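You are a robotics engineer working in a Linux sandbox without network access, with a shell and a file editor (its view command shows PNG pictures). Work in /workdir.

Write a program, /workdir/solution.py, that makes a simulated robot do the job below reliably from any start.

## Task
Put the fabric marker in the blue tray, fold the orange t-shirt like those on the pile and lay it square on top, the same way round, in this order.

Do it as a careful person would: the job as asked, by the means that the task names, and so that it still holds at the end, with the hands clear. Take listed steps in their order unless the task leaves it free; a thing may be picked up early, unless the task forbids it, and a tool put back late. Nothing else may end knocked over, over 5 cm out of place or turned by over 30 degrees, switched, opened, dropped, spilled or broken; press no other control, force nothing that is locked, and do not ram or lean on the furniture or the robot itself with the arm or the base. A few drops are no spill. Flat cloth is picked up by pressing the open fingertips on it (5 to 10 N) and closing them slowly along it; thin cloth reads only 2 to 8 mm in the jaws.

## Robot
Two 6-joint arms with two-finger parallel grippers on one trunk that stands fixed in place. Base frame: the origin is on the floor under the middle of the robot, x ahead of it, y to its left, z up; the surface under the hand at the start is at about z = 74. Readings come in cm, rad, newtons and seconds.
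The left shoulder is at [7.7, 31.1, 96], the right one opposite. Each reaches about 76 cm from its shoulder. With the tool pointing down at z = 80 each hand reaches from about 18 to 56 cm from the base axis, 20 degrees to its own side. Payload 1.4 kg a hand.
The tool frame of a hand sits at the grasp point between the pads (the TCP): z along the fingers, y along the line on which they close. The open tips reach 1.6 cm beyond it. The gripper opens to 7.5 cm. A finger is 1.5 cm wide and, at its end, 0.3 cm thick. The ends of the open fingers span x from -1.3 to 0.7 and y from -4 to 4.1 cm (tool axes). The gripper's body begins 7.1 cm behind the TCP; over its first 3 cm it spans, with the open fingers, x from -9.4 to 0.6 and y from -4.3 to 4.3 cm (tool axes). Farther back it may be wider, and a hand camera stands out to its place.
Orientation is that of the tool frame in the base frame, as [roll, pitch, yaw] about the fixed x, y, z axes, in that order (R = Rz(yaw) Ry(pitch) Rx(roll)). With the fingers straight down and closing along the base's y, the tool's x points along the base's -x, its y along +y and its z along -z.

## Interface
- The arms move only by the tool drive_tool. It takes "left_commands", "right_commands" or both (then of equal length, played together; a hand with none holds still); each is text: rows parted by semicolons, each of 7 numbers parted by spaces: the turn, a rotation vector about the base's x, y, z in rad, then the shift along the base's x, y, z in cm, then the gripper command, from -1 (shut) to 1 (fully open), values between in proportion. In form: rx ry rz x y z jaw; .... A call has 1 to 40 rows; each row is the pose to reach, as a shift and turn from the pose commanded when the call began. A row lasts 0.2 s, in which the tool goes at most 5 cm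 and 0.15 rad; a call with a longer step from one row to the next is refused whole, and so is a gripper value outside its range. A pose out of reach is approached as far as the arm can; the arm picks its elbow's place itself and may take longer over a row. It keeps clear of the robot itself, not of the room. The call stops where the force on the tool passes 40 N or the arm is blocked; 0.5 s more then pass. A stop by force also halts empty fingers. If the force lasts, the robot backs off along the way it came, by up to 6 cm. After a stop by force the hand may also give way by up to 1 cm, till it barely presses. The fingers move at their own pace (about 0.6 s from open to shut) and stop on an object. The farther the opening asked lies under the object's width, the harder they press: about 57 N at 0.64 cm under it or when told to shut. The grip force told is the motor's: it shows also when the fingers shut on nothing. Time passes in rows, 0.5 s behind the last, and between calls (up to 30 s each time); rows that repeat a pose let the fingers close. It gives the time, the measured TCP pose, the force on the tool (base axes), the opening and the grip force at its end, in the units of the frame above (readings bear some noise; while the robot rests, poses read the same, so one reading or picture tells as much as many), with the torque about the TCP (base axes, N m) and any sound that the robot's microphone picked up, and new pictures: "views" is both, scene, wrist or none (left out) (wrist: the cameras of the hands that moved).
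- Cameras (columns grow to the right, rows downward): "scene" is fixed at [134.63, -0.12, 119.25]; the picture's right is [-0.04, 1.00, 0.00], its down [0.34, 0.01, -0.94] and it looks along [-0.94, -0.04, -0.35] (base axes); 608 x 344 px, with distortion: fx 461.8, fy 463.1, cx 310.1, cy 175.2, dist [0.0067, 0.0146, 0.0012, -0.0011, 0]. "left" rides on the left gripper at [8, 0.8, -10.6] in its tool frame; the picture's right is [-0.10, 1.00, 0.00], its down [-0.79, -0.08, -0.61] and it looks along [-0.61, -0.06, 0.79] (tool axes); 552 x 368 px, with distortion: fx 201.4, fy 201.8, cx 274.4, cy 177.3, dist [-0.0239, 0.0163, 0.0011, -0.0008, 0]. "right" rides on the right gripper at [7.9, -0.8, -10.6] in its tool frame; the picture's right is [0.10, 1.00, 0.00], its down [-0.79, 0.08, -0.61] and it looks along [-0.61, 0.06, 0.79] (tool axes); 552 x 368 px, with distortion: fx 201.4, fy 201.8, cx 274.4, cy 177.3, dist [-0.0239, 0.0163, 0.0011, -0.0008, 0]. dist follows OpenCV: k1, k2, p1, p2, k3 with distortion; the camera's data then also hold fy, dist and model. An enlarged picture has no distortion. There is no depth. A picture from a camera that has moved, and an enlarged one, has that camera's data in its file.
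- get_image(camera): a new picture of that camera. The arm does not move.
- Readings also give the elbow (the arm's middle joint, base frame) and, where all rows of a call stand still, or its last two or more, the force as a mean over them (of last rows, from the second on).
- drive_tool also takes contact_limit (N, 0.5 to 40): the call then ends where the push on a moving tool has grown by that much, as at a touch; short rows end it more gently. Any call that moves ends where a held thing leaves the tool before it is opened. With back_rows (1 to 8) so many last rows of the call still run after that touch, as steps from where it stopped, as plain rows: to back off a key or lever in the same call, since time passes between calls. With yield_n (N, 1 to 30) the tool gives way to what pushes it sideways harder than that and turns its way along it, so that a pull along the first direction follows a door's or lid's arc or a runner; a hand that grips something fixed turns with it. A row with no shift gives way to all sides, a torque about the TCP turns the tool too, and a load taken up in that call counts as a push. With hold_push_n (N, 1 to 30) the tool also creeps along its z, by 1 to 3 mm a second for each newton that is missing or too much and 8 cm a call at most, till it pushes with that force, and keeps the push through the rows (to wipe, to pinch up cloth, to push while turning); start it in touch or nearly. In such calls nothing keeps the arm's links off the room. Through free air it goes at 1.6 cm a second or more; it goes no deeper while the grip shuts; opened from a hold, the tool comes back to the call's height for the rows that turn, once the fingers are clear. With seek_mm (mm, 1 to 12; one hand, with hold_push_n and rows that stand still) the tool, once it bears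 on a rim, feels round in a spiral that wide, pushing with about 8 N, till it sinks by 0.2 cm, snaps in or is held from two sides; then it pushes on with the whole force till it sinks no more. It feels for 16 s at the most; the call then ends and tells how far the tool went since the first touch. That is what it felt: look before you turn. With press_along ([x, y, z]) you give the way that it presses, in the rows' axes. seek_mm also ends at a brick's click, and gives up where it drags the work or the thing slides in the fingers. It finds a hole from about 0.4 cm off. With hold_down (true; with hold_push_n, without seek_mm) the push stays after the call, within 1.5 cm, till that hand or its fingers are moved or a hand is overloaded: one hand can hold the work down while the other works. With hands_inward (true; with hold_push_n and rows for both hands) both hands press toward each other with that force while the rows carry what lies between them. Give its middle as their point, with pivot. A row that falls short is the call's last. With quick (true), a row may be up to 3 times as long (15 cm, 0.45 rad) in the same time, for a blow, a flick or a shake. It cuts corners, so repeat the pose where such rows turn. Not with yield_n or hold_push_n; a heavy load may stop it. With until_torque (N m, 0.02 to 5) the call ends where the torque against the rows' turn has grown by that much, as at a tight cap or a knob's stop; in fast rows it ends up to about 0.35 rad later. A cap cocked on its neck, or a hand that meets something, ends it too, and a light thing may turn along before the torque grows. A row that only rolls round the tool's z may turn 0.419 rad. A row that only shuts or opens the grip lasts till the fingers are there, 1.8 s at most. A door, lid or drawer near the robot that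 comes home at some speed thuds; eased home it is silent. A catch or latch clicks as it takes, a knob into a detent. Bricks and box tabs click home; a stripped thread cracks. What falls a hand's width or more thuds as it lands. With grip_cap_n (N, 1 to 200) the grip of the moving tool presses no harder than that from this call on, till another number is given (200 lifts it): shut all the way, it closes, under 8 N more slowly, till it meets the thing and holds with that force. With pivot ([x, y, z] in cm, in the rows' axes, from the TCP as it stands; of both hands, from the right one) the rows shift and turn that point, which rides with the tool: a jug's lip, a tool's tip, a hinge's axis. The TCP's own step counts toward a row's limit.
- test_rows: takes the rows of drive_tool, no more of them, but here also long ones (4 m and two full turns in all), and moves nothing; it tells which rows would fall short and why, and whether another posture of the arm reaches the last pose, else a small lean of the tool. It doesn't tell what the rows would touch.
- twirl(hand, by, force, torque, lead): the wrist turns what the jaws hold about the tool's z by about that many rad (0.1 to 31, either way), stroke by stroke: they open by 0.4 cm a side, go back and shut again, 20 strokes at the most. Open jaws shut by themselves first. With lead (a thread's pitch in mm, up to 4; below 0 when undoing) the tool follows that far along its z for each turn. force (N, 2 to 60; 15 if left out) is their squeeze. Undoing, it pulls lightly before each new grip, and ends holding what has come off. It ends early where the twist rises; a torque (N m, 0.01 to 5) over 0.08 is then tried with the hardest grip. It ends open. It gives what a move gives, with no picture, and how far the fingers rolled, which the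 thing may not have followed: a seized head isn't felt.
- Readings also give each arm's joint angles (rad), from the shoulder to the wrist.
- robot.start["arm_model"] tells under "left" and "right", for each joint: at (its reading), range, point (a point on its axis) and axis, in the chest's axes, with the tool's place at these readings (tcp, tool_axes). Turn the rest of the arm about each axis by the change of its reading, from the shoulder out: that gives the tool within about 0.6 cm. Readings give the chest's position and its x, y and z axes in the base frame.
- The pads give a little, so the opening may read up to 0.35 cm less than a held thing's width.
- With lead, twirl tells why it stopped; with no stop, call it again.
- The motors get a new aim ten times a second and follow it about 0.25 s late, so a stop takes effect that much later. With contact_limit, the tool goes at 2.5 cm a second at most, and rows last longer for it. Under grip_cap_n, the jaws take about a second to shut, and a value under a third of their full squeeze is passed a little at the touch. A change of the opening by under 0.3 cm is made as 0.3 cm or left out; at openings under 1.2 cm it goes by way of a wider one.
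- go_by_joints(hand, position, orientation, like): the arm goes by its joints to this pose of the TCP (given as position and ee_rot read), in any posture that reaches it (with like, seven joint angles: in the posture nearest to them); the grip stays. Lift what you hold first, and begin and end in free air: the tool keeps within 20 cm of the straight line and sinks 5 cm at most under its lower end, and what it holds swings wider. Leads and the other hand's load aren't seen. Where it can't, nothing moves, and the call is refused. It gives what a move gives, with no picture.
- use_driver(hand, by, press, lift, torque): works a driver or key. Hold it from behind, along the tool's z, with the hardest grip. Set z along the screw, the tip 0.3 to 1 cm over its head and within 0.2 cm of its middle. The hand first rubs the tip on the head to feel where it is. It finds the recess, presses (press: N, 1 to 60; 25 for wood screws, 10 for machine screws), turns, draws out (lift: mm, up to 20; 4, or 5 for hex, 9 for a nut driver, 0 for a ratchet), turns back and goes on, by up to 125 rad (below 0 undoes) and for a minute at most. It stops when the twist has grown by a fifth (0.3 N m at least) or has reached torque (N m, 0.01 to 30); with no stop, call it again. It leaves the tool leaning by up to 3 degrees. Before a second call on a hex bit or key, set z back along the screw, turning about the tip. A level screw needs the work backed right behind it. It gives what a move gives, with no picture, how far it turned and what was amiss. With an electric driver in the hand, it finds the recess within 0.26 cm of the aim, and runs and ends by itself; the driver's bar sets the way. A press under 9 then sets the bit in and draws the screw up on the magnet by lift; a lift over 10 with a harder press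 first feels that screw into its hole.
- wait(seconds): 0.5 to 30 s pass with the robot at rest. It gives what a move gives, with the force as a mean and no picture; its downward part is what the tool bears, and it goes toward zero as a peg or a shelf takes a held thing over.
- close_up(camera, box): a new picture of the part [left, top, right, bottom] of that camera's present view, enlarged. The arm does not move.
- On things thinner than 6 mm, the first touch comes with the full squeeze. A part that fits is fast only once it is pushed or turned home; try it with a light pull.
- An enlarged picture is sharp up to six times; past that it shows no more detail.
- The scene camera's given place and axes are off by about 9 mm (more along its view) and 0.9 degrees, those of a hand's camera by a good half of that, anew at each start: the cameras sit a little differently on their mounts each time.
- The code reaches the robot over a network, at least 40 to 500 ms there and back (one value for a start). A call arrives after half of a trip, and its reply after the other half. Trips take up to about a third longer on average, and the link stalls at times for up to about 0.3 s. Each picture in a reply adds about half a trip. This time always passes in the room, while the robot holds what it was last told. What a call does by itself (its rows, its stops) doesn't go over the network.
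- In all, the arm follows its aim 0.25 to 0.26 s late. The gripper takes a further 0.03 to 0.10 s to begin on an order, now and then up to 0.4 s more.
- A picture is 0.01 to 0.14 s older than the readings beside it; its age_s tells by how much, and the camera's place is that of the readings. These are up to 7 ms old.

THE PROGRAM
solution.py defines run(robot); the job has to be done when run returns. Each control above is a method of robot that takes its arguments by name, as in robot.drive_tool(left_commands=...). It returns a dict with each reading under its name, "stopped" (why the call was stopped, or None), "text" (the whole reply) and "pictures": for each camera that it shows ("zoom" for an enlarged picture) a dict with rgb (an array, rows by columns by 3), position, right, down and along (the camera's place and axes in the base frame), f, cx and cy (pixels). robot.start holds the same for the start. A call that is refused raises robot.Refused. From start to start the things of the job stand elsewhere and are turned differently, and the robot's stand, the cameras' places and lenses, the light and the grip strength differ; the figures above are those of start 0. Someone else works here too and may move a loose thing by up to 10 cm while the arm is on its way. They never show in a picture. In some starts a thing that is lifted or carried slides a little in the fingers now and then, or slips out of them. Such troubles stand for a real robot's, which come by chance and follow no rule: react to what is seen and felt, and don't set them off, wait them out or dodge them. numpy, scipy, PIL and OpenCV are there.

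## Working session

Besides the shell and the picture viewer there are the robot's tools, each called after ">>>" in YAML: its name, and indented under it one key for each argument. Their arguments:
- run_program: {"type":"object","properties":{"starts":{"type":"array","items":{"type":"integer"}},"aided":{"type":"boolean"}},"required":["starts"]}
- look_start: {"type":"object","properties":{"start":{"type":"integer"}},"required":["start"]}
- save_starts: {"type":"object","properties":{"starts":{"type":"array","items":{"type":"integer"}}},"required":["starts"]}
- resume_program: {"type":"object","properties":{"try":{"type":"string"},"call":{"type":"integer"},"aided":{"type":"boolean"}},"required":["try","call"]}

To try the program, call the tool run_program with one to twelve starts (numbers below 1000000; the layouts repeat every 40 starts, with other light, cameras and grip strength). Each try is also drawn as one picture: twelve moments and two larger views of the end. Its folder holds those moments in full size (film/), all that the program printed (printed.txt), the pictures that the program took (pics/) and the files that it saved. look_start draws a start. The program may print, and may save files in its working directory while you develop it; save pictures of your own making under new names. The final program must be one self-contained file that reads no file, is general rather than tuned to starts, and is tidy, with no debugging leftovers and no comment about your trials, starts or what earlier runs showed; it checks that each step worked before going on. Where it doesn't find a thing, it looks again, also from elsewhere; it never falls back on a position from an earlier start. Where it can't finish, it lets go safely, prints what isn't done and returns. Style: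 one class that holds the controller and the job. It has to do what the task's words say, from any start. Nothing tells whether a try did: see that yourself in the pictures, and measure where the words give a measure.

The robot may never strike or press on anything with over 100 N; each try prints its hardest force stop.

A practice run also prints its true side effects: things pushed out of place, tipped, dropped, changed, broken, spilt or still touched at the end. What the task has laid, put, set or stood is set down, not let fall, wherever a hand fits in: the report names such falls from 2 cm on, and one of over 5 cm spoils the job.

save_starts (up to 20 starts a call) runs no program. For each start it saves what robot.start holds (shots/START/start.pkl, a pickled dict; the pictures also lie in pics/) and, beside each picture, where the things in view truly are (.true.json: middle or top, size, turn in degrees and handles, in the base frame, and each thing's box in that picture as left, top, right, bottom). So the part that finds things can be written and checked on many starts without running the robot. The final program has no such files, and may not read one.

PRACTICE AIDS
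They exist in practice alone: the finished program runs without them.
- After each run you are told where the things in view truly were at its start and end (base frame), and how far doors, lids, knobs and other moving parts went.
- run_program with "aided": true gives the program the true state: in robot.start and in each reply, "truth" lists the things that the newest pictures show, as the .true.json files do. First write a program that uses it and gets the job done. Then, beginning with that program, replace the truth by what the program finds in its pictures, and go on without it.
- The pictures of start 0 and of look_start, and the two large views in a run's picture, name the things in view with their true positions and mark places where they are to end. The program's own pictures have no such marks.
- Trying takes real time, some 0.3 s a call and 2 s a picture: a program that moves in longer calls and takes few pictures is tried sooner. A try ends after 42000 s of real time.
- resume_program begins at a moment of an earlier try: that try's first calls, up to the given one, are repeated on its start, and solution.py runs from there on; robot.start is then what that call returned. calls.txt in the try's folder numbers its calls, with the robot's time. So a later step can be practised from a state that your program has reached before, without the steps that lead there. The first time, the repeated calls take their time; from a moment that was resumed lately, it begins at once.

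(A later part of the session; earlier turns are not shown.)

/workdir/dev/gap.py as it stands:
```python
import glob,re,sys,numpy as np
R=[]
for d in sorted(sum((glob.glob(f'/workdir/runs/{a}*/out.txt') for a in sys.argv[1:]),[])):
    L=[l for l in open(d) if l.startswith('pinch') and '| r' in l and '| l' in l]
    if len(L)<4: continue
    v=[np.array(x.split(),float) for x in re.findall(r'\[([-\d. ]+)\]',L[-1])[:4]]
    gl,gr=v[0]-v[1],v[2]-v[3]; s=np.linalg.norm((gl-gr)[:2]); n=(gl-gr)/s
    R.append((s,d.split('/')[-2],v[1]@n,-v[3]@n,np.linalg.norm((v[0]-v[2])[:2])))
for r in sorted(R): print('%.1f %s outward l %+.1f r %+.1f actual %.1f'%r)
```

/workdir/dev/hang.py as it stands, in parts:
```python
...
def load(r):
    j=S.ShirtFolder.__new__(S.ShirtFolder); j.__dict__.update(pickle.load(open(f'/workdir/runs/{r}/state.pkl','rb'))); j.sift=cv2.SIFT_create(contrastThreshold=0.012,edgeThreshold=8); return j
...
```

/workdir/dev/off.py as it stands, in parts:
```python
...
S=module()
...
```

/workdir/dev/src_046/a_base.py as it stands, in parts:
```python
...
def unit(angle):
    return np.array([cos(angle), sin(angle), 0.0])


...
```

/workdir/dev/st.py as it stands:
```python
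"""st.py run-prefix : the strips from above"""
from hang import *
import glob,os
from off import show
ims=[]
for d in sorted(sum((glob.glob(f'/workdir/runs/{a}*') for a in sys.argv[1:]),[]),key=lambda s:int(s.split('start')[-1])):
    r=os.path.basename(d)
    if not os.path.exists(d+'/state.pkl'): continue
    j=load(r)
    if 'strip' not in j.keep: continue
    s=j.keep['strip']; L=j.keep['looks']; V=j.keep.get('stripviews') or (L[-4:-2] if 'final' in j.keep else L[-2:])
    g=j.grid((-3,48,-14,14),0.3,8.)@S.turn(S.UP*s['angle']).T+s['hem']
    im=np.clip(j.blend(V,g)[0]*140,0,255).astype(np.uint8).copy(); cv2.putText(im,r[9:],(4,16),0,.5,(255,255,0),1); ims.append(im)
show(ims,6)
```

>>> run_program:
  starts: [123,243,203,135,137,122,146,151,127,145,157,134]
  aided: true

```text
start 123: the program ran to its end; ended at 208 s after 91 calls; force stops 0; side effects: none; picture: runs/050_start123/film.png
truly, at the start (base frame, cm): fabric marker middle [37.6, 32.4, 74.8], turned 11.0 degrees; blue tray top [60.4, -40.7, 74.4], turned -66.0 degrees; orange t-shirt middle [42.8, 1.0, 74.2], its own corners (two of the hem, then the upper outer ends) [[18.5, 16.0, 74.2], [20.9, -17.2, 74.2], [56.0, -23.3, 74.3], [52.5, 27.0, 74.3]], the middle of its top edge [63.1, 2.5, 74.2], 100% lying open; folded orange t-shirt middle [30.8, -32.2, 79.2], turned -92.0 degrees; folded orange t-shirt middle [30.7, -32.3, 77.1], turned -91.0 degrees; folded orange t-shirt middle [31.2, -33.1, 75.0], turned -93.0 degrees; blue tray middle [60.4, -40.7, 75.5], turned -66.0 degrees
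truly, at the end (base frame, cm): fabric marker middle [60.1, -41.4, 75.2], turned -65.0 degrees; blue tray top [60.4, -40.7, 74.4], turned -66.0 degrees; orange t-shirt middle [30.9, -32.8, 81.7], its own corners (two of the hem, then the upper outer ends) [[38.5, -31.9, 81.0], [39.4, -37.1, 81.4], [37.4, -33.7, 81.9], [36.9, -36.2, 82.9]], the middle of its top edge [42.2, -32.8, 80.2], 29% lying open; folded orange t-shirt middle [30.8, -32.2, 79.2], turned -92.0 degrees; folded orange t-shirt middle [30.6, -32.3, 77.1], turned -91.0 degrees; folded orange t-shirt middle [31.2, -33.1, 75.0], turned -93.0 degrees
Done: the marker is in the tray and the t-shirt lies folded on the pile.

start 243: the program ran to its end; ended at 296 s after 117 calls; force stops 0; side effects: none; picture: runs/050_start243/film.png
truly, at the start (base frame, cm): fabric marker middle [37.6, 32.4, 74.8], turned 11.0 degrees; blue tray top [60.4, -40.7, 74.4], turned -66.0 degrees; orange t-shirt middle [42.8, 1.0, 74.2], its own corners (two of the hem, then the upper outer ends) [[18.5, 16.0, 74.2], [20.9, -17.2, 74.2], [56.0, -23.3, 74.3], [52.5, 27.0, 74.3]], the middle of its top edge [63.1, 2.5, 74.2], 100% lying open; folded orange t-shirt middle [30.8, -32.2, 79.2], turned -92.0 degrees; folded orange t-shirt middle [30.7, -32.3, 77.1], turned -91.0 degrees; folded orange t-shirt middle [31.2, -33.1, 75.0], turned -93.0 degrees
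truly, at the end (base frame, cm): fabric marker middle [59.8, -40.9, 75.2], turned -64.0 degrees; blue tray top [60.4, -40.7, 74.4], turned -66.0 degrees; orange t-shirt middle [30.9, -31.5, 81.6], its own corners (two of the hem, then the upper outer ends) [[37.5, -27.0, 80.7], [39.9, -38.0, 80.9], [38.2, -32.9, 80.8], [38.3, -32.8, 81.3]], the middle of its top edge [42.2, -30.2, 80.2], 30% lying open; folded orange t-shirt middle [30.8, -32.2, 79.2], turned -92.0 degrees; folded orange t-shirt middle [30.6, -32.3, 77.1], turned -91.0 degrees; folded orange t-shirt middle [31.2, -33.1, 75.0], turned -93.0 degrees; blue tray middle [60.4, -40.7, 75.5], turned -66.0 degrees
Not done: folding the t-shirt neatly onto the pile, since the shirt overhangs the pile by 2.7 cm.

start 203: the program ran to its end; ended at 227 s after 92 calls; force stops 0; side effects: none; picture: runs/050_start203/film.png
truly, at the start (base frame, cm): fabric marker middle [37.6, 32.4, 74.8], turned 11.0 degrees; blue tray top [60.4, -40.7, 74.4], turned -66.0 degrees; orange t-shirt middle [42.8, 1.0, 74.2], its own corners (two of the hem, then the upper outer ends) [[18.5, 16.0, 74.2], [20.9, -17.2, 74.2], [56.0, -23.3, 74.3], [52.5, 27.0, 74.3]], the middle of its top edge [63.1, 2.5, 74.2], 100% lying open; folded orange t-shirt middle [30.8, -32.2, 79.2], turned -92.0 degrees; folded orange t-shirt middle [30.7, -32.3, 77.1], turned -91.0 degrees; folded orange t-shirt middle [31.2, -33.1, 75.0], turned -93.0 degrees
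truly, at the end (base frame, cm): fabric marker middle [59.7, -40.9, 75.2], turned -64.0 degrees; blue tray top [60.4, -40.7, 74.4], turned -66.0 degrees; orange t-shirt middle [31.1, -32.7, 81.5], its own corners (two of the hem, then the upper outer ends) [[39.5, -29.3, 80.8], [40.6, -37.1, 80.8], [37.0, -30.2, 81.6], [38.8, -33.7, 81.4]], the middle of its top edge [41.9, -33.1, 80.3], 29% lying open; folded orange t-shirt middle [30.8, -32.2, 79.2], turned -92.0 degrees; folded orange t-shirt middle [30.6, -32.3, 77.1], turned -91.0 degrees; folded orange t-shirt middle [31.2, -33.1, 75.0], turned -93.0 degrees
Done: the marker is in the tray and the t-shirt lies folded on the pile.

start 135: the program ran to its end; ended at 233 s after 94 calls; force stops 0; side effects: none; picture: runs/050_start135/film.png
truly, at the start (base frame, cm): fabric marker middle [40.8, 28.8, 74.8], turned 2.0 degrees; blue tray top [59.4, -40.0, 74.4], turned -115.0 degrees; orange t-shirt middle [42.8, 1.0, 74.2], its own corners (two of the hem, then the upper outer ends) [[18.5, 16.0, 74.2], [20.9, -17.2, 74.2], [56.0, -23.3, 74.3], [52.5, 27.0, 74.3]], the middle of its top edge [63.1, 2.5, 74.2], 100% lying open; folded orange t-shirt middle [31.3, -31.3, 79.2], turned -85.0 degrees; folded orange t-shirt middle [31.4, -30.9, 77.1], turned -84.0 degrees; folded orange t-shirt middle [32.1, -31.6, 75.0], turned -86.0 degrees; blue tray middle [59.4, -40.0, 75.5], turned -115.0 degrees
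truly, at the end (base frame, cm): fabric marker middle [58.2, -39.7, 75.2], turned 66.0 degrees; blue tray top [58.9, -39.8, 74.4], turned -115.0 degrees; orange t-shirt middle [31.0, -32.4, 81.4], its own corners (two of the hem, then the upper outer ends) [[40.3, -27.3, 80.7], [39.7, -36.3, 81.3], [37.1, -30.6, 81.0], [37.9, -35.7, 81.9]], the middle of its top edge [42.4, -31.2, 80.4], 30% lying open; folded orange t-shirt middle [31.3, -31.3, 79.2], turned -85.0 degrees; folded orange t-shirt middle [31.4, -30.9, 77.1], turned -84.0 degrees; folded orange t-shirt middle [32.1, -31.6, 75.0], turned -86.0 degrees; blue tray middle [58.9, -39.8, 75.5], turned -115.0 degrees
Done: the marker is in the tray and the t-shirt lies folded on the pile.

start 137: the program ran to its end; ended at 210 s after 87 calls; force stops 0; side effects: none; picture: runs/050_start137/film.png
truly, at the start (base frame, cm): fabric marker middle [61.7, 32.9, 74.8], turned -3.0 degrees; blue tray top [52.6, -41.4, 74.4], turned -87.0 degrees; orange t-shirt middle [42.8, 1.0, 74.2], its own corners (two of the hem, then the upper outer ends) [[18.5, 16.0, 74.2], [20.9, -17.2, 74.2], [56.0, -23.3, 74.3], [52.5, 27.0, 74.3]], the middle of its top edge [63.1, 2.5, 74.2], 100% lying open; folded orange t-shirt middle [31.1, -37.2, 79.2], turned -88.0 degrees; folded orange t-shirt middle [31.2, -37.0, 77.1], turned -87.0 degrees; folded orange t-shirt middle [31.7, -37.8, 75.0], turned -89.0 degrees; blue tray middle [52.6, -41.4, 75.5], turned -87.0 degrees
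truly, at the end (base frame, cm): fabric marker middle [51.9, -41.5, 75.2], turned -87.0 degrees; blue tray top [52.7, -41.4, 74.4], turned -87.0 degrees; orange t-shirt middle [31.5, -37.1, 81.6], its own corners (two of the hem, then the upper outer ends) [[40.5, -29.4, 80.6], [42.1, -44.2, 80.9], [36.1, -35.0, 81.1], [36.6, -43.1, 82.3]], the middle of its top edge [42.6, -36.3, 80.3], 28% lying open; folded orange t-shirt middle [31.1, -37.2, 79.2], turned -88.0 degrees; folded orange t-shirt middle [31.2, -37.0, 77.1], turned -87.0 degrees; folded orange t-shirt middle [31.7, -37.8, 75.0], turned -89.0 degrees; blue tray middle [52.7, -41.4, 75.5], turned -87.0 degrees
Done: the marker is in the tray and the t-shirt lies folded on the pile.

start 122: the program ran to its end; ended at 231 s after 88 calls; force stops 0; side effects: none; picture: runs/050_start122/film.png
truly, at the start (base frame, cm): fabric marker middle [55.5, 35.6, 74.8], turned -27.0 degrees; blue tray top [64.5, -37.2, 74.4], turned -93.0 degrees; orange t-shirt middle [42.8, 1.0, 74.2], its own corners (two of the hem, then the upper outer ends) [[18.5, 16.0, 74.2], [20.9, -17.2, 74.2], [56.0, -23.3, 74.3], [52.5, 27.0, 74.3]], the middle of its top edge [63.1, 2.5, 74.2], 100% lying open; folded orange t-shirt middle [31.5, -37.2, 79.2], turned -84.0 degrees; folded orange t-shirt middle [31.6, -36.7, 77.1], turned -83.0 degrees; folded orange t-shirt middle [32.3, -37.3, 75.0], turned -85.0 degrees
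truly, at the end (base frame, cm): fabric marker middle [63.7, -37.2, 75.2], turned -91.0 degrees; blue tray top [64.2, -37.1, 74.4], turned -94.0 degrees; orange t-shirt middle [30.6, -37.7, 81.8], its own corners (two of the hem, then the upper outer ends) [[37.8, -33.6, 80.8], [39.7, -40.7, 80.7], [35.2, -37.0, 81.8], [36.9, -40.6, 82.4]], the middle of its top edge [41.8, -36.9, 80.4], 26% lying open; folded orange t-shirt middle [31.5, -37.2, 79.2], turned -84.0 degrees; folded orange t-shirt middle [31.6, -36.7, 77.1], turned -83.0 degrees; folded orange t-shirt middle [32.3, -37.3, 75.0], turned -85.0 degrees
Done: the marker is in the tray and the t-shirt lies folded on the pile.

start 146: the program ran to its end; ended at 218 s after 91 calls; force stops 0; side effects: none; picture: runs/050_start146/film.png
truly, at the start (base frame, cm): fabric marker middle [42.2, 35.8, 74.8], turned -49.0 degrees; blue tray top [57.0, -37.2, 74.4], turned -83.0 degrees; orange t-shirt middle [42.8, 1.0, 74.2], its own corners (two of the hem, then the upper outer ends) [[18.5, 16.0, 74.2], [20.9, -17.2, 74.2], [56.0, -23.3, 74.3], [52.5, 27.0, 74.3]], the middle of its top edge [63.1, 2.5, 74.2], 100% lying open; folded orange t-shirt middle [30.5, -37.5, 79.2], turned -90.0 degrees; folded orange t-shirt middle [30.6, -37.4, 77.1], turned -89.0 degrees; folded orange t-shirt middle [31.0, -38.1, 75.0], turned -91.0 degrees
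truly, at the end (base frame, cm): fabric marker middle [56.3, -37.2, 75.2], turned -84.0 degrees; blue tray top [57.1, -37.2, 74.4], turned -83.0 degrees; orange t-shirt middle [30.6, -38.1, 81.7], its own corners (two of the hem, then the upper outer ends) [[39.7, -35.0, 81.3], [40.7, -44.5, 81.0], [35.9, -40.3, 80.9], [37.9, -42.9, 81.8]], the middle of its top edge [41.4, -37.0, 80.7], 26% lying open; folded orange t-shirt middle [30.5, -37.5, 79.2], turned -90.0 degrees; folded orange t-shirt middle [30.6, -37.4, 77.1], turned -89.0 degrees; folded orange t-shirt middle [31.0, -38.1, 75.0], turned -91.0 degrees; blue tray middle [57.1, -37.2, 75.5], turned -83.0 degrees
Done: the marker is in the tray and the t-shirt lies folded on the pile.

start 151: the program ran to its end; ended at 231 s after 88 calls; force stops 0; side effects: none; picture: runs/050_start151/film.png
truly, at the start (base frame, cm): fabric marker middle [50.2, 36.1, 74.8], turned -39.0 degrees; blue tray top [61.2, -38.5, 74.4], turned -97.0 degrees; orange t-shirt middle [42.8, 1.0, 74.2], its own corners (two of the hem, then the upper outer ends) [[18.5, 16.0, 74.2], [20.9, -17.2, 74.2], [56.0, -23.3, 74.3], [52.5, 27.0, 74.3]], the middle of its top edge [63.1, 2.5, 74.2], 100% lying open; folded orange t-shirt middle [31.6, -37.3, 79.2], turned -90.0 degrees; folded orange t-shirt middle [31.7, -37.2, 77.1], turned -89.0 degrees; folded orange t-shirt middle [32.1, -38.0, 75.0], turned -91.0 degrees
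truly, at the end (base frame, cm): fabric marker middle [60.0, -38.2, 75.2], turned -95.0 degrees; blue tray top [61.0, -38.5, 74.4], turned -97.0 degrees; orange t-shirt middle [30.4, -38.2, 81.7], its own corners (two of the hem, then the upper outer ends) [[38.8, -35.9, 80.4], [38.7, -42.4, 80.8], [36.6, -38.7, 80.7], [34.7, -44.9, 82.1]], the middle of its top edge [42.1, -37.2, 80.4], 27% lying open; folded orange t-shirt middle [31.6, -37.3, 79.2], turned -90.0 degrees; folded orange t-shirt middle [31.7, -37.2, 77.1], turned -89.0 degrees; folded orange t-shirt middle [32.1, -38.0, 75.0], turned -91.0 degrees
Done: the marker is in the tray and the t-shirt lies folded on the pile.

start 127: the program ran to its end; ended at 233 s after 87 calls; force stops 0; side effects: none; picture: runs/050_start127/film.png
truly, at the start (base frame, cm): fabric marker middle [61.0, 31.8, 74.8], turned -33.0 degrees; blue tray top [53.6, -39.7, 74.4], turned -76.0 degrees; orange t-shirt middle [42.8, 1.0, 74.2], its own corners (two of the hem, then the upper outer ends) [[18.5, 16.0, 74.2], [20.9, -17.2, 74.2], [56.0, -23.3, 74.3], [52.5, 27.0, 74.3]], the middle of its top edge [63.1, 2.5, 74.2], 100% lying open; folded orange t-shirt middle [30.1, -36.8, 79.2], turned -92.0 degrees; folded orange t-shirt middle [30.0, -36.9, 77.1], turned -91.0 degrees; folded orange t-shirt middle [30.5, -37.7, 75.0], turned -94.0 degrees; blue tray middle [53.6, -39.7, 75.5], turned -76.0 degrees
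truly, at the end (base frame, cm): fabric marker middle [53.0, -40.2, 75.2], turned -74.0 degrees; blue tray top [53.6, -39.7, 74.4], turned -76.0 degrees; orange t-shirt middle [29.5, -37.4, 81.6], its own corners (two of the hem, then the upper outer ends) [[39.9, -34.8, 81.3], [39.0, -42.7, 81.0], [36.1, -38.8, 81.0], [34.5, -43.3, 81.7]], the middle of its top edge [40.3, -36.3, 81.2], 27% lying open; folded orange t-shirt middle [30.1, -36.8, 79.2], turned -92.0 degrees; folded orange t-shirt middle [30.0, -36.9, 77.1], turned -91.0 degrees; folded orange t-shirt middle [30.5, -37.7, 75.0], turned -94.0 degrees; blue tray middle [53.6, -39.7, 75.5], turned -76.0 degrees
Done: the marker is in the tray and the t-shirt lies folded on the pile.

start 145: the program ran to its end; ended at 205 s after 88 calls; force stops 0; side effects: none; picture: runs/050_start145/film.png
truly, at the start (base frame, cm): fabric marker middle [42.0, 38.2, 74.8], turned -32.0 degrees; blue tray top [55.4, -42.4, 74.4], turned -90.0 degrees; orange t-shirt middle [42.8, 1.0, 74.2], its own corners (two of the hem, then the upper outer ends) [[18.5, 16.0, 74.2], [20.9, -17.2, 74.2], [56.0, -23.3, 74.3], [52.5, 27.0, 74.3]], the middle of its top edge [63.1, 2.5, 74.2], 100% lying open; folded orange t-shirt middle [31.3, -37.8, 79.2], turned -91.0 degrees; folded orange t-shirt middle [31.2, -37.8, 77.1], turned -90.0 degrees; folded orange t-shirt middle [31.7, -38.6, 75.0], turned -93.0 degrees
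truly, at the end (base frame, cm): fabric marker middle [54.8, -43.6, 75.2], turned -89.0 degrees; blue tray top [55.2, -42.4, 74.4], turned -90.0 degrees; orange t-shirt middle [31.1, -38.0, 81.8], its own corners (two of the hem, then the upper outer ends) [[40.1, -35.3, 81.3], [41.1, -44.7, 81.1], [36.8, -39.2, 81.2], [35.6, -42.8, 82.3]], the middle of its top edge [41.8, -37.3, 80.6], 26% lying open; folded orange t-shirt middle [31.3, -37.8, 79.2], turned -91.0 degrees; folded orange t-shirt middle [31.2, -37.8, 77.1], turned -90.0 degrees; folded orange t-shirt middle [31.7, -38.6, 75.0], turned -93.0 degrees; blue tray middle [55.2, -42.4, 75.5], turned -90.0 degrees
Done: the marker is in the tray and the t-shirt lies folded on the pile.

start 157: the program ran to its end; ended at 220 s after 87 calls; force stops 0; side effects: none; picture: runs/050_start157/film.png
truly, at the start (base frame, cm): fabric marker middle [40.1, 41.7, 74.8], turned 13.0 degrees; blue tray top [64.2, -38.3, 74.4], turned -104.0 degrees; orange t-shirt middle [42.8, 1.0, 74.2], its own corners (two of the hem, then the upper outer ends) [[18.5, 16.0, 74.2], [20.9, -17.2, 74.2], [56.0, -23.3, 74.3], [52.5, 27.0, 74.3]], the middle of its top edge [63.1, 2.5, 74.2], 100% lying open; folded orange t-shirt middle [30.9, -36.0, 79.2], turned -80.0 degrees; folded orange t-shirt middle [30.9, -35.5, 77.1], turned -79.0 degrees; folded orange t-shirt middle [31.6, -35.9, 75.0], turned -82.0 degrees
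truly, at the end (base frame, cm): fabric marker middle [63.8, -38.3, 75.2], turned 73.0 degrees; orange t-shirt middle [30.5, -37.0, 81.7], its own corners (two of the hem, then the upper outer ends) [[39.8, -32.8, 81.3], [39.1, -38.2, 82.0], [37.3, -36.6, 81.1], [34.9, -42.2, 82.2]], the middle of its top edge [41.6, -34.5, 81.0], 27% lying open; folded orange t-shirt middle [30.9, -36.0, 79.2], turned -80.0 degrees; folded orange t-shirt middle [30.9, -35.5, 77.1], turned -79.0 degrees; folded orange t-shirt middle [31.6, -35.9, 75.0], turned -82.0 degrees
Done: the marker is in the tray and the t-shirt lies folded on the pile.

start 134: the program ran to its end; ended at 219 s after 91 calls; force stops 0; side effects: none; picture: runs/050_start134/film.png
truly, at the start (base frame, cm): fabric marker middle [44.3, 34.3, 74.8], turned -45.0 degrees; blue tray top [58.8, -36.7, 74.4], turned -67.0 degrees; orange t-shirt middle [42.8, 1.0, 74.2], its own corners (two of the hem, then the upper outer ends) [[18.5, 16.0, 74.2], [20.9, -17.2, 74.2], [56.0, -23.3, 74.3], [52.5, 27.0, 74.3]], the middle of its top edge [63.1, 2.5, 74.2], 100% lying open; folded orange t-shirt middle [31.6, -37.1, 79.2], turned -87.0 degrees; folded orange t-shirt middle [31.7, -36.8, 77.1], turned -86.0 degrees; folded orange t-shirt middle [32.3, -37.5, 75.0], turned -88.0 degrees; blue tray middle [58.8, -36.7, 75.5], turned -67.0 degrees
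truly, at the end (base frame, cm): fabric marker middle [58.0, -36.3, 75.2], turned -66.0 degrees; orange t-shirt middle [31.2, -37.5, 81.7], its own corners (two of the hem, then the upper outer ends) [[40.3, -32.1, 80.7], [41.6, -44.4, 81.2], [35.8, -38.0, 81.3], [37.4, -42.3, 82.1]], the middle of its top edge [42.0, -35.4, 80.4], 27% lying open; folded orange t-shirt middle [31.5, -37.1, 79.2], turned -87.0 degrees; folded orange t-shirt middle [31.6, -36.8, 77.1], turned -86.0 degrees; folded orange t-shirt middle [32.3, -37.5, 75.0], turned -88.0 degrees; blue tray middle [58.7, -36.7, 75.5], turned -67.0 degrees
Done: the marker is in the tray and the t-shirt lies folded on the pile.
```

```bash
cd /workdir; cp dev/final_047.py solution.py; cd dev; export OMP_NUM_THREADS=1 OPENBLAS_NUM_THREADS=1; python3 pbtab.py 050; python3 skew.py 050 | cut -c1-150; python3 gap.py 050; grep -H STOP ../runs/050*/out.txt | cut -c17-200 | sed -E 's/real=[0-9]+ //; s/d\[0. 0. 0.\] a0//g'
```

```text
             wh    wm    wc    sL    sR    u0    u1  farR  farL  farW  hemL  hemR   top | LAID_ RPITC LEAST
050 122    17.7  18.2  16.6   1.9   2.7 -11.4  11.7   9.3   8.9  18.2   2.9   4.3   4.2 |   0.7   0.3  11.2
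050 123    17.5  18.2  18.6   2.4   1.9 -11.0  12.2  11.5   9.8  21.2   0.6   4.6   3.7 |   1.4  0.42  10.5
050 127    18.0  17.5  16.5   1.1   4.5 -11.1  11.6  10.1   9.7  19.8   2.3   5.6   3.7 |   1.4  0.42  10.5
050 134    18.7  17.7  16.3   1.5   3.7 -11.0  12.0  10.5  10.2  20.7   4.5   7.8   3.9 |   0.7   0.3  11.2
050 135    16.3  18.3  18.8   1.0   1.7 -11.1  12.4  11.4   9.6  21.0   3.2   5.7   3.8 |   0.7  0.42  10.5
050 137    17.2  16.5  15.7   1.1   2.2 -11.2  13.1   9.6  10.8  20.4   7.5   7.4   3.8 |   0.7   0.3  11.2
050 145    16.3  16.6  15.7   1.5   1.9 -10.8  12.3   9.5   9.4  18.9   2.7   6.7   4.1 |   0.7  0.42  10.5
050 146    16.3  16.8  16.1   1.0   1.5 -10.8  12.7  10.2   9.8  20.0   2.5   7.0   4.1 |   1.4   0.3  11.2
050 151    17.9  17.2  16.5   2.0   3.8 -11.5  11.7   9.7   8.7  18.4   1.4   5.1   3.9 |   1.4  0.42  10.5
050 157    17.2  17.3  16.6   2.6   1.9 -11.0  12.7  10.5   8.6  19.1   1.6   3.6   4.0 |   1.4   0.3  11.2
050 203    17.0  17.0  17.7   2.2   0.7 -10.8  12.0  11.0  10.2  21.3   3.2   4.6   4.2 |   1.4   0.3  11.2
050 243    18.4  19.1  19.3   3.0   1.5 -10.8  13.1   9.9  12.4  22.3   5.4   5.5   4.1 |   0.7  0.42  10.5
mean       17.4  17.5  17.0   1.8   2.3 -11.0  12.3  10.3   9.8  20.1   3.2   5.7   4.0
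sd          0.8   0.8   1.2   0.7   1.1   0.2   0.5   0.7   1.0   1.2   1.8   1.3   0.2
LAID_STRE  -0.1  -0.4  -0.1  +0.2  +0.1  +0.0  -0.3  +0.5  -0.8  -0.3  -2.4  -1.2  -0.0
RPITCH     +0.1  +0.6  +1.0  +0.1  +0.4  -0.0  -0.1  +0.2  +0.2  +0.3  -1.1  -0.2  -0.2
LEAST_SPA  -0.1  -0.6  -1.0  -0.1  -0.4  +0.0  +0.1  -0.2  -0.2  -0.3  +1.1  +0.2  +0.2
               py    pa    pw    w3   w21   w35    c3   c21   c35  sOff  sAng    hs   off  offu   ang    nR    nL    fR    fL    u0    u1   top  lowL
050 122   2 -37.4   6.9  18.1  17.9  18.2  16.8   0.8  -0.1  -0.1   0.5  -1.1   1.5  -0.2   1.2  -3.4  -9.5   8.2  -9.3   8.9 -11.4  11.7   4.2   1.6
050 123   3 -32.3   0.0  18.5  17.2  18.2  19.0  -0.1   0.0  -0.1   0.5  -0.0   1.5   0.5   1.8  -2.3  -9.5   9.0 -11.5   9.8 -11.0  12.2   3.5   0.5
050 127   7 -37.0  -1.1  18.2  17.9  17.5  16.5   0.2  -0.0   0.2   0.0  -0.0   1.8   0.5   0.5   2.3  -9.4   8.1 -10.1   9.7 -11.1  11.6   2.8   0.6
050 134  14 -36.9   3.6  18.1  18.2  17.7  16.6   0.5  -0.0  -0.0   1.0  -4.6   1.8   1.0   1.0   2.3  -9.7   8.3 -10.5  10.2 -11.0  12.0   3.5   1.3
050 135  15 -31.6   6.3  18.5  16.5  18.3  18.8   0.3   0.0   0.2   1.2  -0.0   1.5   0.0   1.0  -3.4  -9.6   8.5 -11.4   9.6 -11.1  12.4   2.5   1.5
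050 137  17 -37.6   2.4  18.1  17.0  16.5  15.9   0.7  -0.2   0.3   0.5   1.1   2.0   0.8   1.8  -1.1  -8.8   8.5  -9.6  10.8 -11.2  13.1   3.2   2.5
050 145  25 -38.1  -0.9  18.2  16.4  16.6  16.3   0.4  -0.2   0.1   0.8   1.1   1.8   0.5   1.2   1.1  -9.1   8.4  -9.5   9.4 -10.8  12.3   4.2   1.4
050 146  26 -37.5   1.2  17.8  16.3  16.8  16.5   0.1  -0.1   0.1   0.8   3.4   1.5   0.5   1.0  -0.0  -9.1   8.2 -10.2   9.8 -10.8  12.7   3.5   2.1
050 151  31 -37.6   1.7  17.8  17.5  17.2  16.3   0.1  -0.1   0.1   0.2  -0.0   1.8   0.2   1.0  -1.1  -9.4   8.4  -9.7   8.7 -11.5  11.7   3.8   0.5
050 157  37 -36.3  10.5  18.1  16.8  17.3  16.8   0.4  -0.1   0.1   0.2   2.3   2.0  -0.5   1.0  -0.0  -9.3   8.4 -10.5   8.6 -11.0  12.7   2.8   1.0
050 203   3 -32.4   0.3  18.1  16.8  17.0  17.9   0.1  -0.0  -0.0   0.0   4.6   1.8  -0.8   1.8  -0.0  -9.7   8.5 -11.0  10.2 -10.8  12.0   3.0   2.5
050 243   3 -32.4  -1.1  18.4  18.2  19.1  19.1   0.6  -0.1  -0.1   0.5  -0.0   1.2   1.2   1.0   1.1  -9.4   9.9  -9.9  12.4 -10.8  13.1   3.2   2.1
050 mean    -35.6   2.5  18.2  17.2  17.5  17.2   0.3  -0.1   0.1   0.5   0.6   1.7   0.3   1.2  -0.4  -9.4   8.5 -10.3   9.8 -11.0  12.3   3.4   1.5
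sd            2.5   3.5   0.2   0.7   0.8   1.1   0.3   0.1   0.1   0.4   2.2   0.2   0.6   0.4   1.9   0.3   0.5   0.7   1.0   0.2   0.5   0.5   0.7
10.5 050_start151 outward l +0.1 r -0.2 actual 10.4
10.6 050_start145 outward l +0.1 r -0.2 actual 10.5
10.7 050_start127 outward l +0.2 r -0.1 actual 10.8
11.1 050_start157 outward l -0.1 r -0.1 actual 10.9
11.2 050_start203 outward l +0.3 r -0.0 actual 11.5
11.2 050_start137 outward l +0.1 r +0.0 actual 11.4
11.2 050_start122 outward l -0.0 r -0.2 actual 11.0
11.3 050_start134 outward l +0.3 r -0.1 actual 11.4
11.3 050_start123 outward l +0.4 r -0.2 actual 11.5
11.3 050_start135 outward l +0.5 r +0.1 actual 11.8
11.3 050_start146 outward l +0.3 r -0.1 actual 11.5
12.0 050_start243 outward l +0.3 r -0.2 actual 12.1
t123/out.txt:fold_sides:1259 t=135.0 | l [54.2 20.3 78.7]  w0.30 Fz-1 | r [25.4 -7. 78.1]  w0.39 Fz-0 STOP stopped in row 24 (left hand): the arm 
t135/out.txt:press:1161 t=190.5 | l [40.6 7.6 74.7]  w1.80 Fz0 | r [47.9 -0.7 74.8]  w1.83 Fz2 STOP stopped in row 14 (right hand): the held..stop
t203/out.txt:grip_fold_line:1207 t=104.4 | l [60.4 9.9 82. ]  w3.20 Fz0 | r [25.9 -3.9 82.9]  w3.76 Fz-0 STOP stopped in row 23 (left hand): the ar
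t203/out.txt:fold_sides:1259 t=147.4 | l [54.6 19.9 78.7]  w0.30 Fz-1 | r [25.5 -7.2 78. ]  w0.33 Fz-1 STOP stopped in row 23 (left hand): the arm
t243/out.txt:grip_fold_line:1207 t=157.8 | l [59.9 10.2 80.9]  w3.20 Fz0 | r [26.1 -3.7 83.1]  w3.80 Fz-0 STOP stopped in row 23 (left hand): the a
```

View /workdir/pics/a.png

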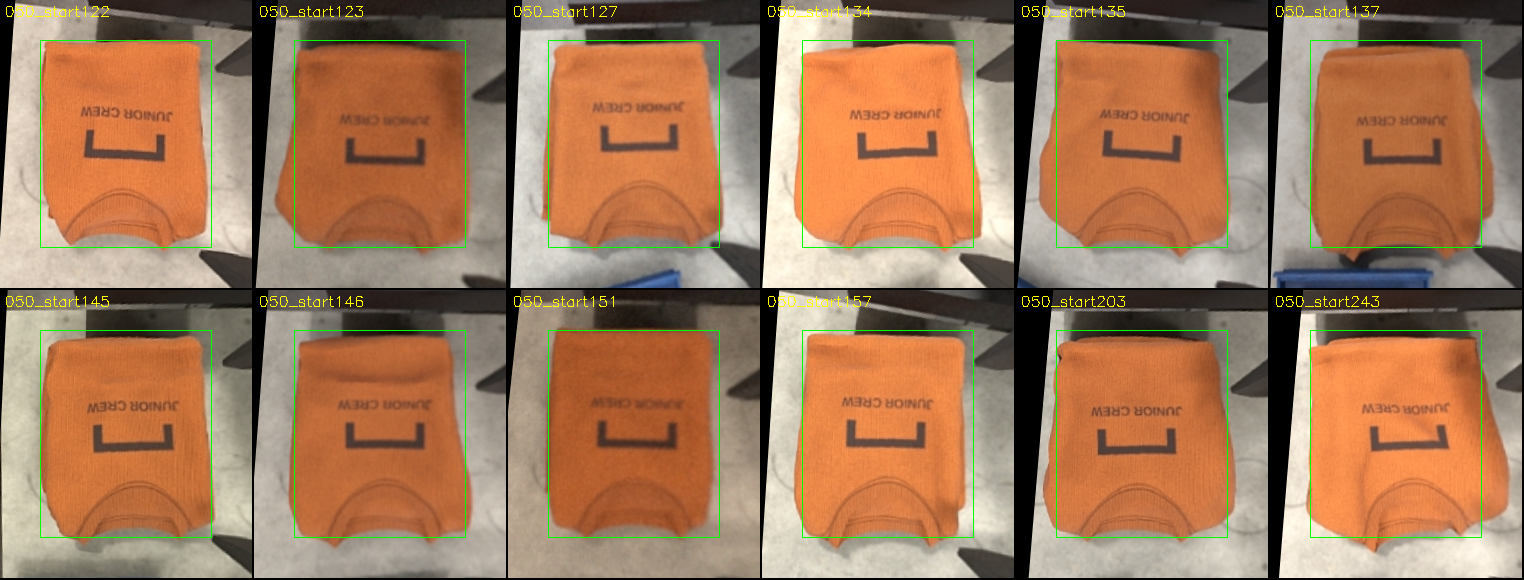

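```bash
cd /workdir/dev; export OMP_NUM_THREADS=1 OPENBLAS_NUM_THREADS=1; cat > slv.py <<'EOF'
from hang import *
import glob,os
for d in sorted(sum((glob.glob(f'/workdir/runs/{a}*') for a in sys.argv[1:]),[]),key=lambda s:(int(s.split('start')[-1])%40 not in(3,15),s)):
    r=os.path.basename(d); j=load(r); k=j.keep; s=k['strip']
    T=[x for x in k['truth strip'] if x['name']=='orange t-shirt'][0]
    if '-v' in sys.argv: print(T); break
    C=np.array(T['own_corners']); top=np.array([v for a,v in T.items() if 'top' in a and np.size(v)==3][0]); n=S.unit(s['angle']+np.pi/2); t=S.unit(s['angle'])
    E=lambda x:np.array([s['v'][abs(s['u']-x)<.5].min(),s['v'][abs(s['u']-x)<.5].max()])
    print(r,'%2d'%(int(r[9:])%40),'tips R %.1f L %.1f'%tuple((C[2:]-top)@n),'u %.1f %.1f'%tuple((C[2:]-top)@t),'z %.1f %.1f'%tuple(C[2:,2]-74),'collar v %.1f'%((top-j.FOLD_PLACE)@S.unit(.7+np.pi/2)),'ang %.3f'%s['angle'],'edges',(E(35)+(s['hem']+t*35-j.FOLD_PLACE)@S.unit(.7+np.pi/2)).round(1),'w %.1f'%np.ptp(E(35)),'open',[v for a,v in T.items() if 'open' in a])
EOF
python3 slv.py 050 -v; python3 slv.py 049 050 046; python3 st.py 050
```

```text
{'name': 'orange t-shirt', 'centre': [44.0, 5.5, 74.8], 'corners': [[52.7, 24.5, 74.8], [21.9, -3.8, 75.1], [33.1, -16.3, 74.2], [63.2, 15.1, 74.5]], 'top_z': 76.5, 'own_corners': [[26.8, -8.2, 74.2], [29.0, -12.0, 74.2], [49.2, 14.9, 74.1], [56.4, 9.3, 75.3]], 'lies_open': 0.51, 'neck': [58.7, 18.0, 74.2]}Traceback (most recent call last):
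  File "/workdir/dev/slv.py", line 7, in <module>
    C=np.array(T['own_corners']); top=np.array([v for a,v in T.items() if 'top' in a and np.size(v)==3][0]); n=S.unit(s['angle']+np.pi/2); t=S.unit(s['angle'])
                                               ~~~~~~~~~~~~~~~~~~~~~~~~~~~~~~~~~~~~~~~~~~~~~~~~~~~~~~~~^^^
IndexError: list index out of range
```

View /workdir/pics/a.png

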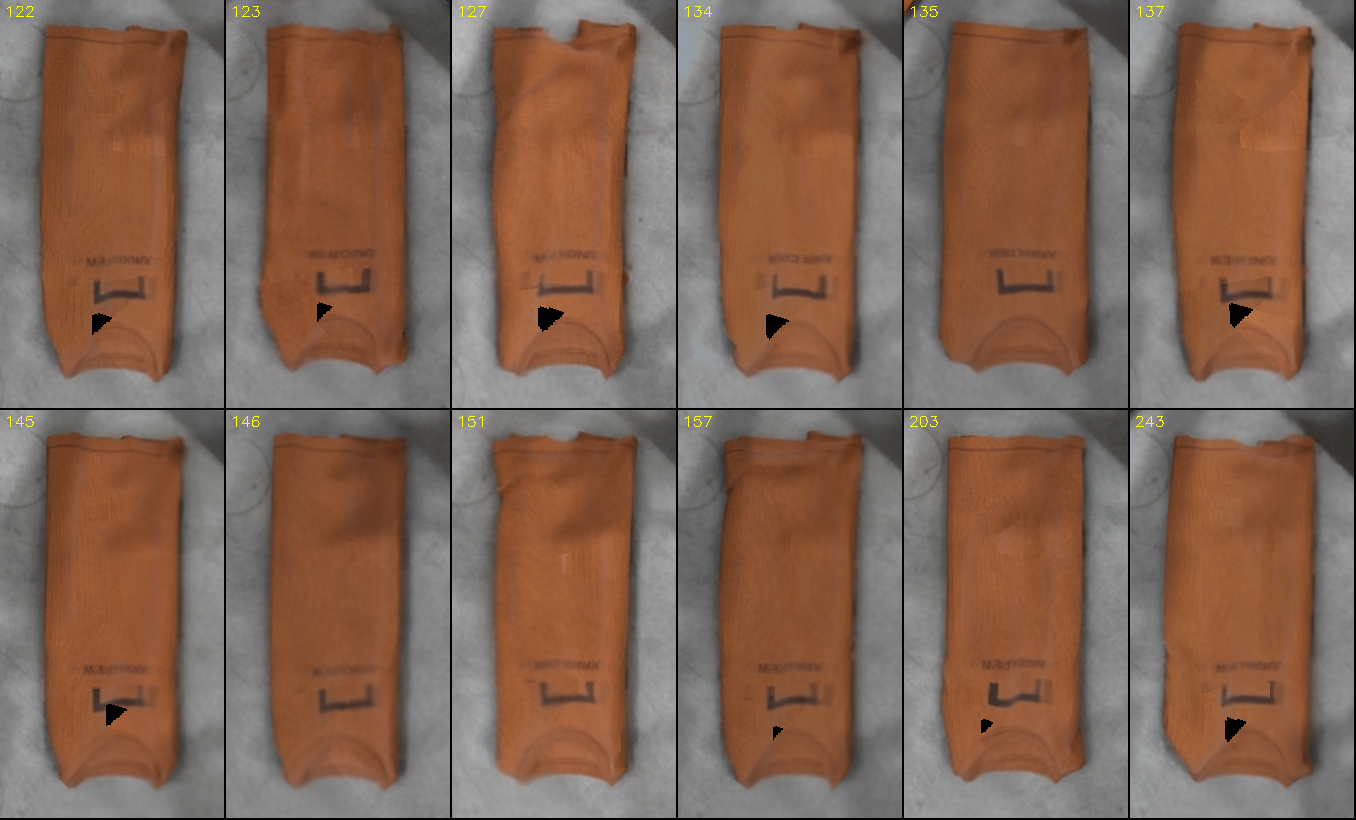

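```bash
cd /workdir/dev; export OMP_NUM_THREADS=1 OPENBLAS_NUM_THREADS=1; sed -i "s/top=np.array(\[v for a,v in T.items() if 'top' in a and np.size(v)==3\]\[0\])/top=np.array(T['neck'])/; s/,'open',.*$/,'len %.1f'%s['length'],'topz %.1f'%T['top_z'])/" slv.py; python3 slv.py 049 050 046
```

```text
046_start215 15 tips R 4.1 L -8.6 u -8.4 -8.5 z 0.1 1.4 collar v 1.1 ang 0.740 edges [-9.7  7.7] w 17.4 len 43.4 topz 76.4
046_start243  3 tips R 4.2 L -5.8 u -8.7 -8.4 z 0.1 1.2 collar v 1.8 ang 0.755 edges [-8.7 10.1] w 18.8 len 43.0 topz 76.3
049_start123  3 tips R 0.3 L -5.1 u -6.8 -7.6 z 0.1 1.4 collar v 1.7 ang 0.770 edges [-10.1  10.1] w 20.2 len 42.6 topz 77.0
049_start135 15 tips R 4.4 L -6.4 u -8.5 -8.4 z 0.1 1.6 collar v 0.0 ang 0.745 edges [-10.    8.3] w 18.3 len 43.1 topz 76.7
050_start123  3 tips R 4.1 L -4.9 u -9.1 -7.6 z 0.1 1.3 collar v 0.5 ang 0.740 edges [-9.5  9.4] w 19.0 len 42.8 topz 76.5
050_start135 15 tips R 3.1 L -6.5 u -8.0 -8.5 z 0.1 0.6 collar v 0.5 ang 0.730 edges [-10.1   8.7] w 18.8 len 43.1 topz 76.3
050_start203  3 tips R 5.5 L -4.9 u -8.4 -8.6 z 0.1 0.6 collar v 0.4 ang 0.755 edges [-8.6  9.3] w 17.9 len 42.9 topz 76.5
050_start243  3 tips R 3.8 L -5.7 u -7.9 -8.3 z 0.1 1.2 collar v 1.3 ang 0.760 edges [-9.7  9.4] w 19.1 len 43.2 topz 76.7
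046_start212 12 tips R 5.2 L -5.5 u -9.2 -8.7 z 0.1 0.5 collar v -0.3 ang 0.750 edges [-8.8  7.3] w 16.1 len 43.5 topz 76.6
046_start213 13 tips R 6.6 L -5.4 u -9.0 -9.2 z 0.1 0.6 collar v 0.0 ang 0.755 edges [-8.5  7.8] w 16.3 len 44.3 topz 76.6
046_start214 14 tips R 5.5 L -3.5 u -10.0 -8.8 z 0.1 1.0 collar v 0.4 ang 0.760 edges [-8.6  7.9] w 16.5 len 43.7 topz 76.8
046_start216 16 tips R 6.0 L -6.8 u -9.3 -8.9 z 0.1 0.5 collar v 1.3 ang 0.765 edges [-8.6  8.3] w 16.8 len 43.3 topz 76.5
046_start217 17 tips R 5.7 L -3.7 u -9.5 -8.5 z 0.1 1.3 collar v -0.3 ang 0.750 edges [-9.4  7.1] w 16.5 len 44.3 topz 76.8
046_start218 18 tips R 5.8 L -6.9 u -9.3 -8.4 z 0.1 0.5 collar v 0.0 ang 0.750 edges [-8.6  8.2] w 16.8 len 43.5 topz 76.5
046_start219 19 tips R 3.9 L -6.2 u -9.7 -9.1 z 0.1 0.5 collar v 0.3 ang 0.760 edges [-9.1  8.3] w 17.3 len 43.3 topz 76.6
046_start220 20 tips R 6.5 L -6.4 u -9.6 -8.5 z 0.1 0.5 collar v -0.3 ang 0.770 edges [-8.4  7.7] w 16.1 len 43.1 topz 76.5
046_start221 21 tips R 5.9 L -5.6 u -9.4 -8.8 z 0.1 0.6 collar v 0.3 ang 0.750 edges [-8.6  8.1] w 16.6 len 43.5 topz 76.6
046_start222 22 tips R 5.5 L -5.6 u -9.4 -8.3 z 0.1 0.7 collar v -0.4 ang 0.765 edges [-8.6  8. ] w 16.6 len 43.6 topz 76.7
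049_start122  2 tips R 7.6 L -4.9 u -9.3 -8.6 z 0.1 0.5 collar v 0.3 ang 0.800 edges [-7.8  8.3] w 16.1 len 43.5 topz 76.6
049_start124  4 tips R 5.4 L -5.9 u -9.3 -8.6 z 0.1 0.6 collar v 0.4 ang 0.745 edges [-9.1  8. ] w 17.2 len 43.3 topz 76.6
049_start127  7 tips R 7.7 L -4.8 u -10.3 -8.0 z 0.1 0.6 collar v -1.3 ang 0.765 edges [-7.9  7.7] w 15.6 len 43.5 topz 76.6
049_start134 14 tips R 4.7 L -5.8 u -11.2 -8.4 z 0.1 0.5 collar v 0.6 ang 0.750 edges [-8.1  8. ] w 16.1 len 43.3 topz 77.3
049_start137 17 tips R 7.5 L -3.1 u -9.4 -9.0 z 0.2 0.8 collar v -0.2 ang 0.760 edges [-8.1  7.5] w 15.6 len 44.0 topz 76.7
049_start145 25 tips R 6.0 L -5.3 u -9.0 -8.5 z 0.1 0.6 collar v 0.7 ang 0.765 edges [-8.8  7.5] w 16.3 len 43.9 topz 76.6
049_start146 26 tips R 6.1 L -3.8 u -9.5 -9.1 z 0.1 0.9 collar v 0.7 ang 0.790 edges [-8.8  7.7] w 16.4 len 43.5 topz 76.7
049_start151 31 tips R 6.0 L -4.2 u -9.1 -8.4 z 0.1 1.2 collar v -0.2 ang 0.770 edges [-8.9  7.9] w 16.8 len 43.4 topz 76.8
049_start155 35 tips R 6.9 L -4.7 u -9.6 -8.4 z 0.1 0.5 collar v -0.8 ang 0.775 edges [-8.   8.4] w 16.4 len 43.0 topz 76.7
049_start157 37 tips R 5.4 L -4.1 u -9.4 -7.9 z 0.1 1.3 collar v 0.3 ang 0.765 edges [-8.8  8.2] w 17.0 len 43.5 topz 77.2
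050_start122  2 tips R 6.0 L -3.8 u -9.4 -8.6 z 0.1 1.2 collar v -0.1 ang 0.785 edges [-9.   7.8] w 16.8 len 43.8 topz 76.7
050_start127  7 tips R 7.2 L -6.6 u -9.9 -8.3 z 0.1 0.5 collar v -1.0 ang 0.760 edges [-8.4  8. ] w 16.5 len 43.3 topz 77.0
050_start134 14 tips R 5.2 L -4.6 u -9.7 -8.5 z 0.1 1.0 collar v 0.5 ang 0.760 edges [-8.9  7.7] w 16.6 len 43.7 topz 77.1
050_start137 17 tips R 6.4 L -4.9 u -11.4 -8.5 z 0.1 0.5 collar v -0.7 ang 0.755 edges [-8.4  7.5] w 15.9 len 44.0 topz 76.7
050_start145 25 tips R 6.6 L -4.7 u -9.5 -8.1 z 0.1 0.5 collar v 0.4 ang 0.775 edges [-8.8  7.5] w 16.3 len 43.7 topz 76.6
050_start146 26 tips R 6.3 L -4.2 u -9.7 -8.5 z 0.1 1.3 collar v 0.7 ang 0.760 edges [-8.4  8.1] w 16.5 len 43.6 topz 76.7
050_start151 31 tips R 6.5 L -6.1 u -10.0 -8.5 z 0.1 0.7 collar v 0.3 ang 0.765 edges [-8.4  7.9] w 16.3 len 43.2 topz 76.6
050_start157 37 tips R 6.7 L -5.5 u -9.2 -8.9 z 0.1 0.5 collar v 0.4 ang 0.760 edges [-8.6  8.2] w 16.8 len 43.4 topz 76.5
```

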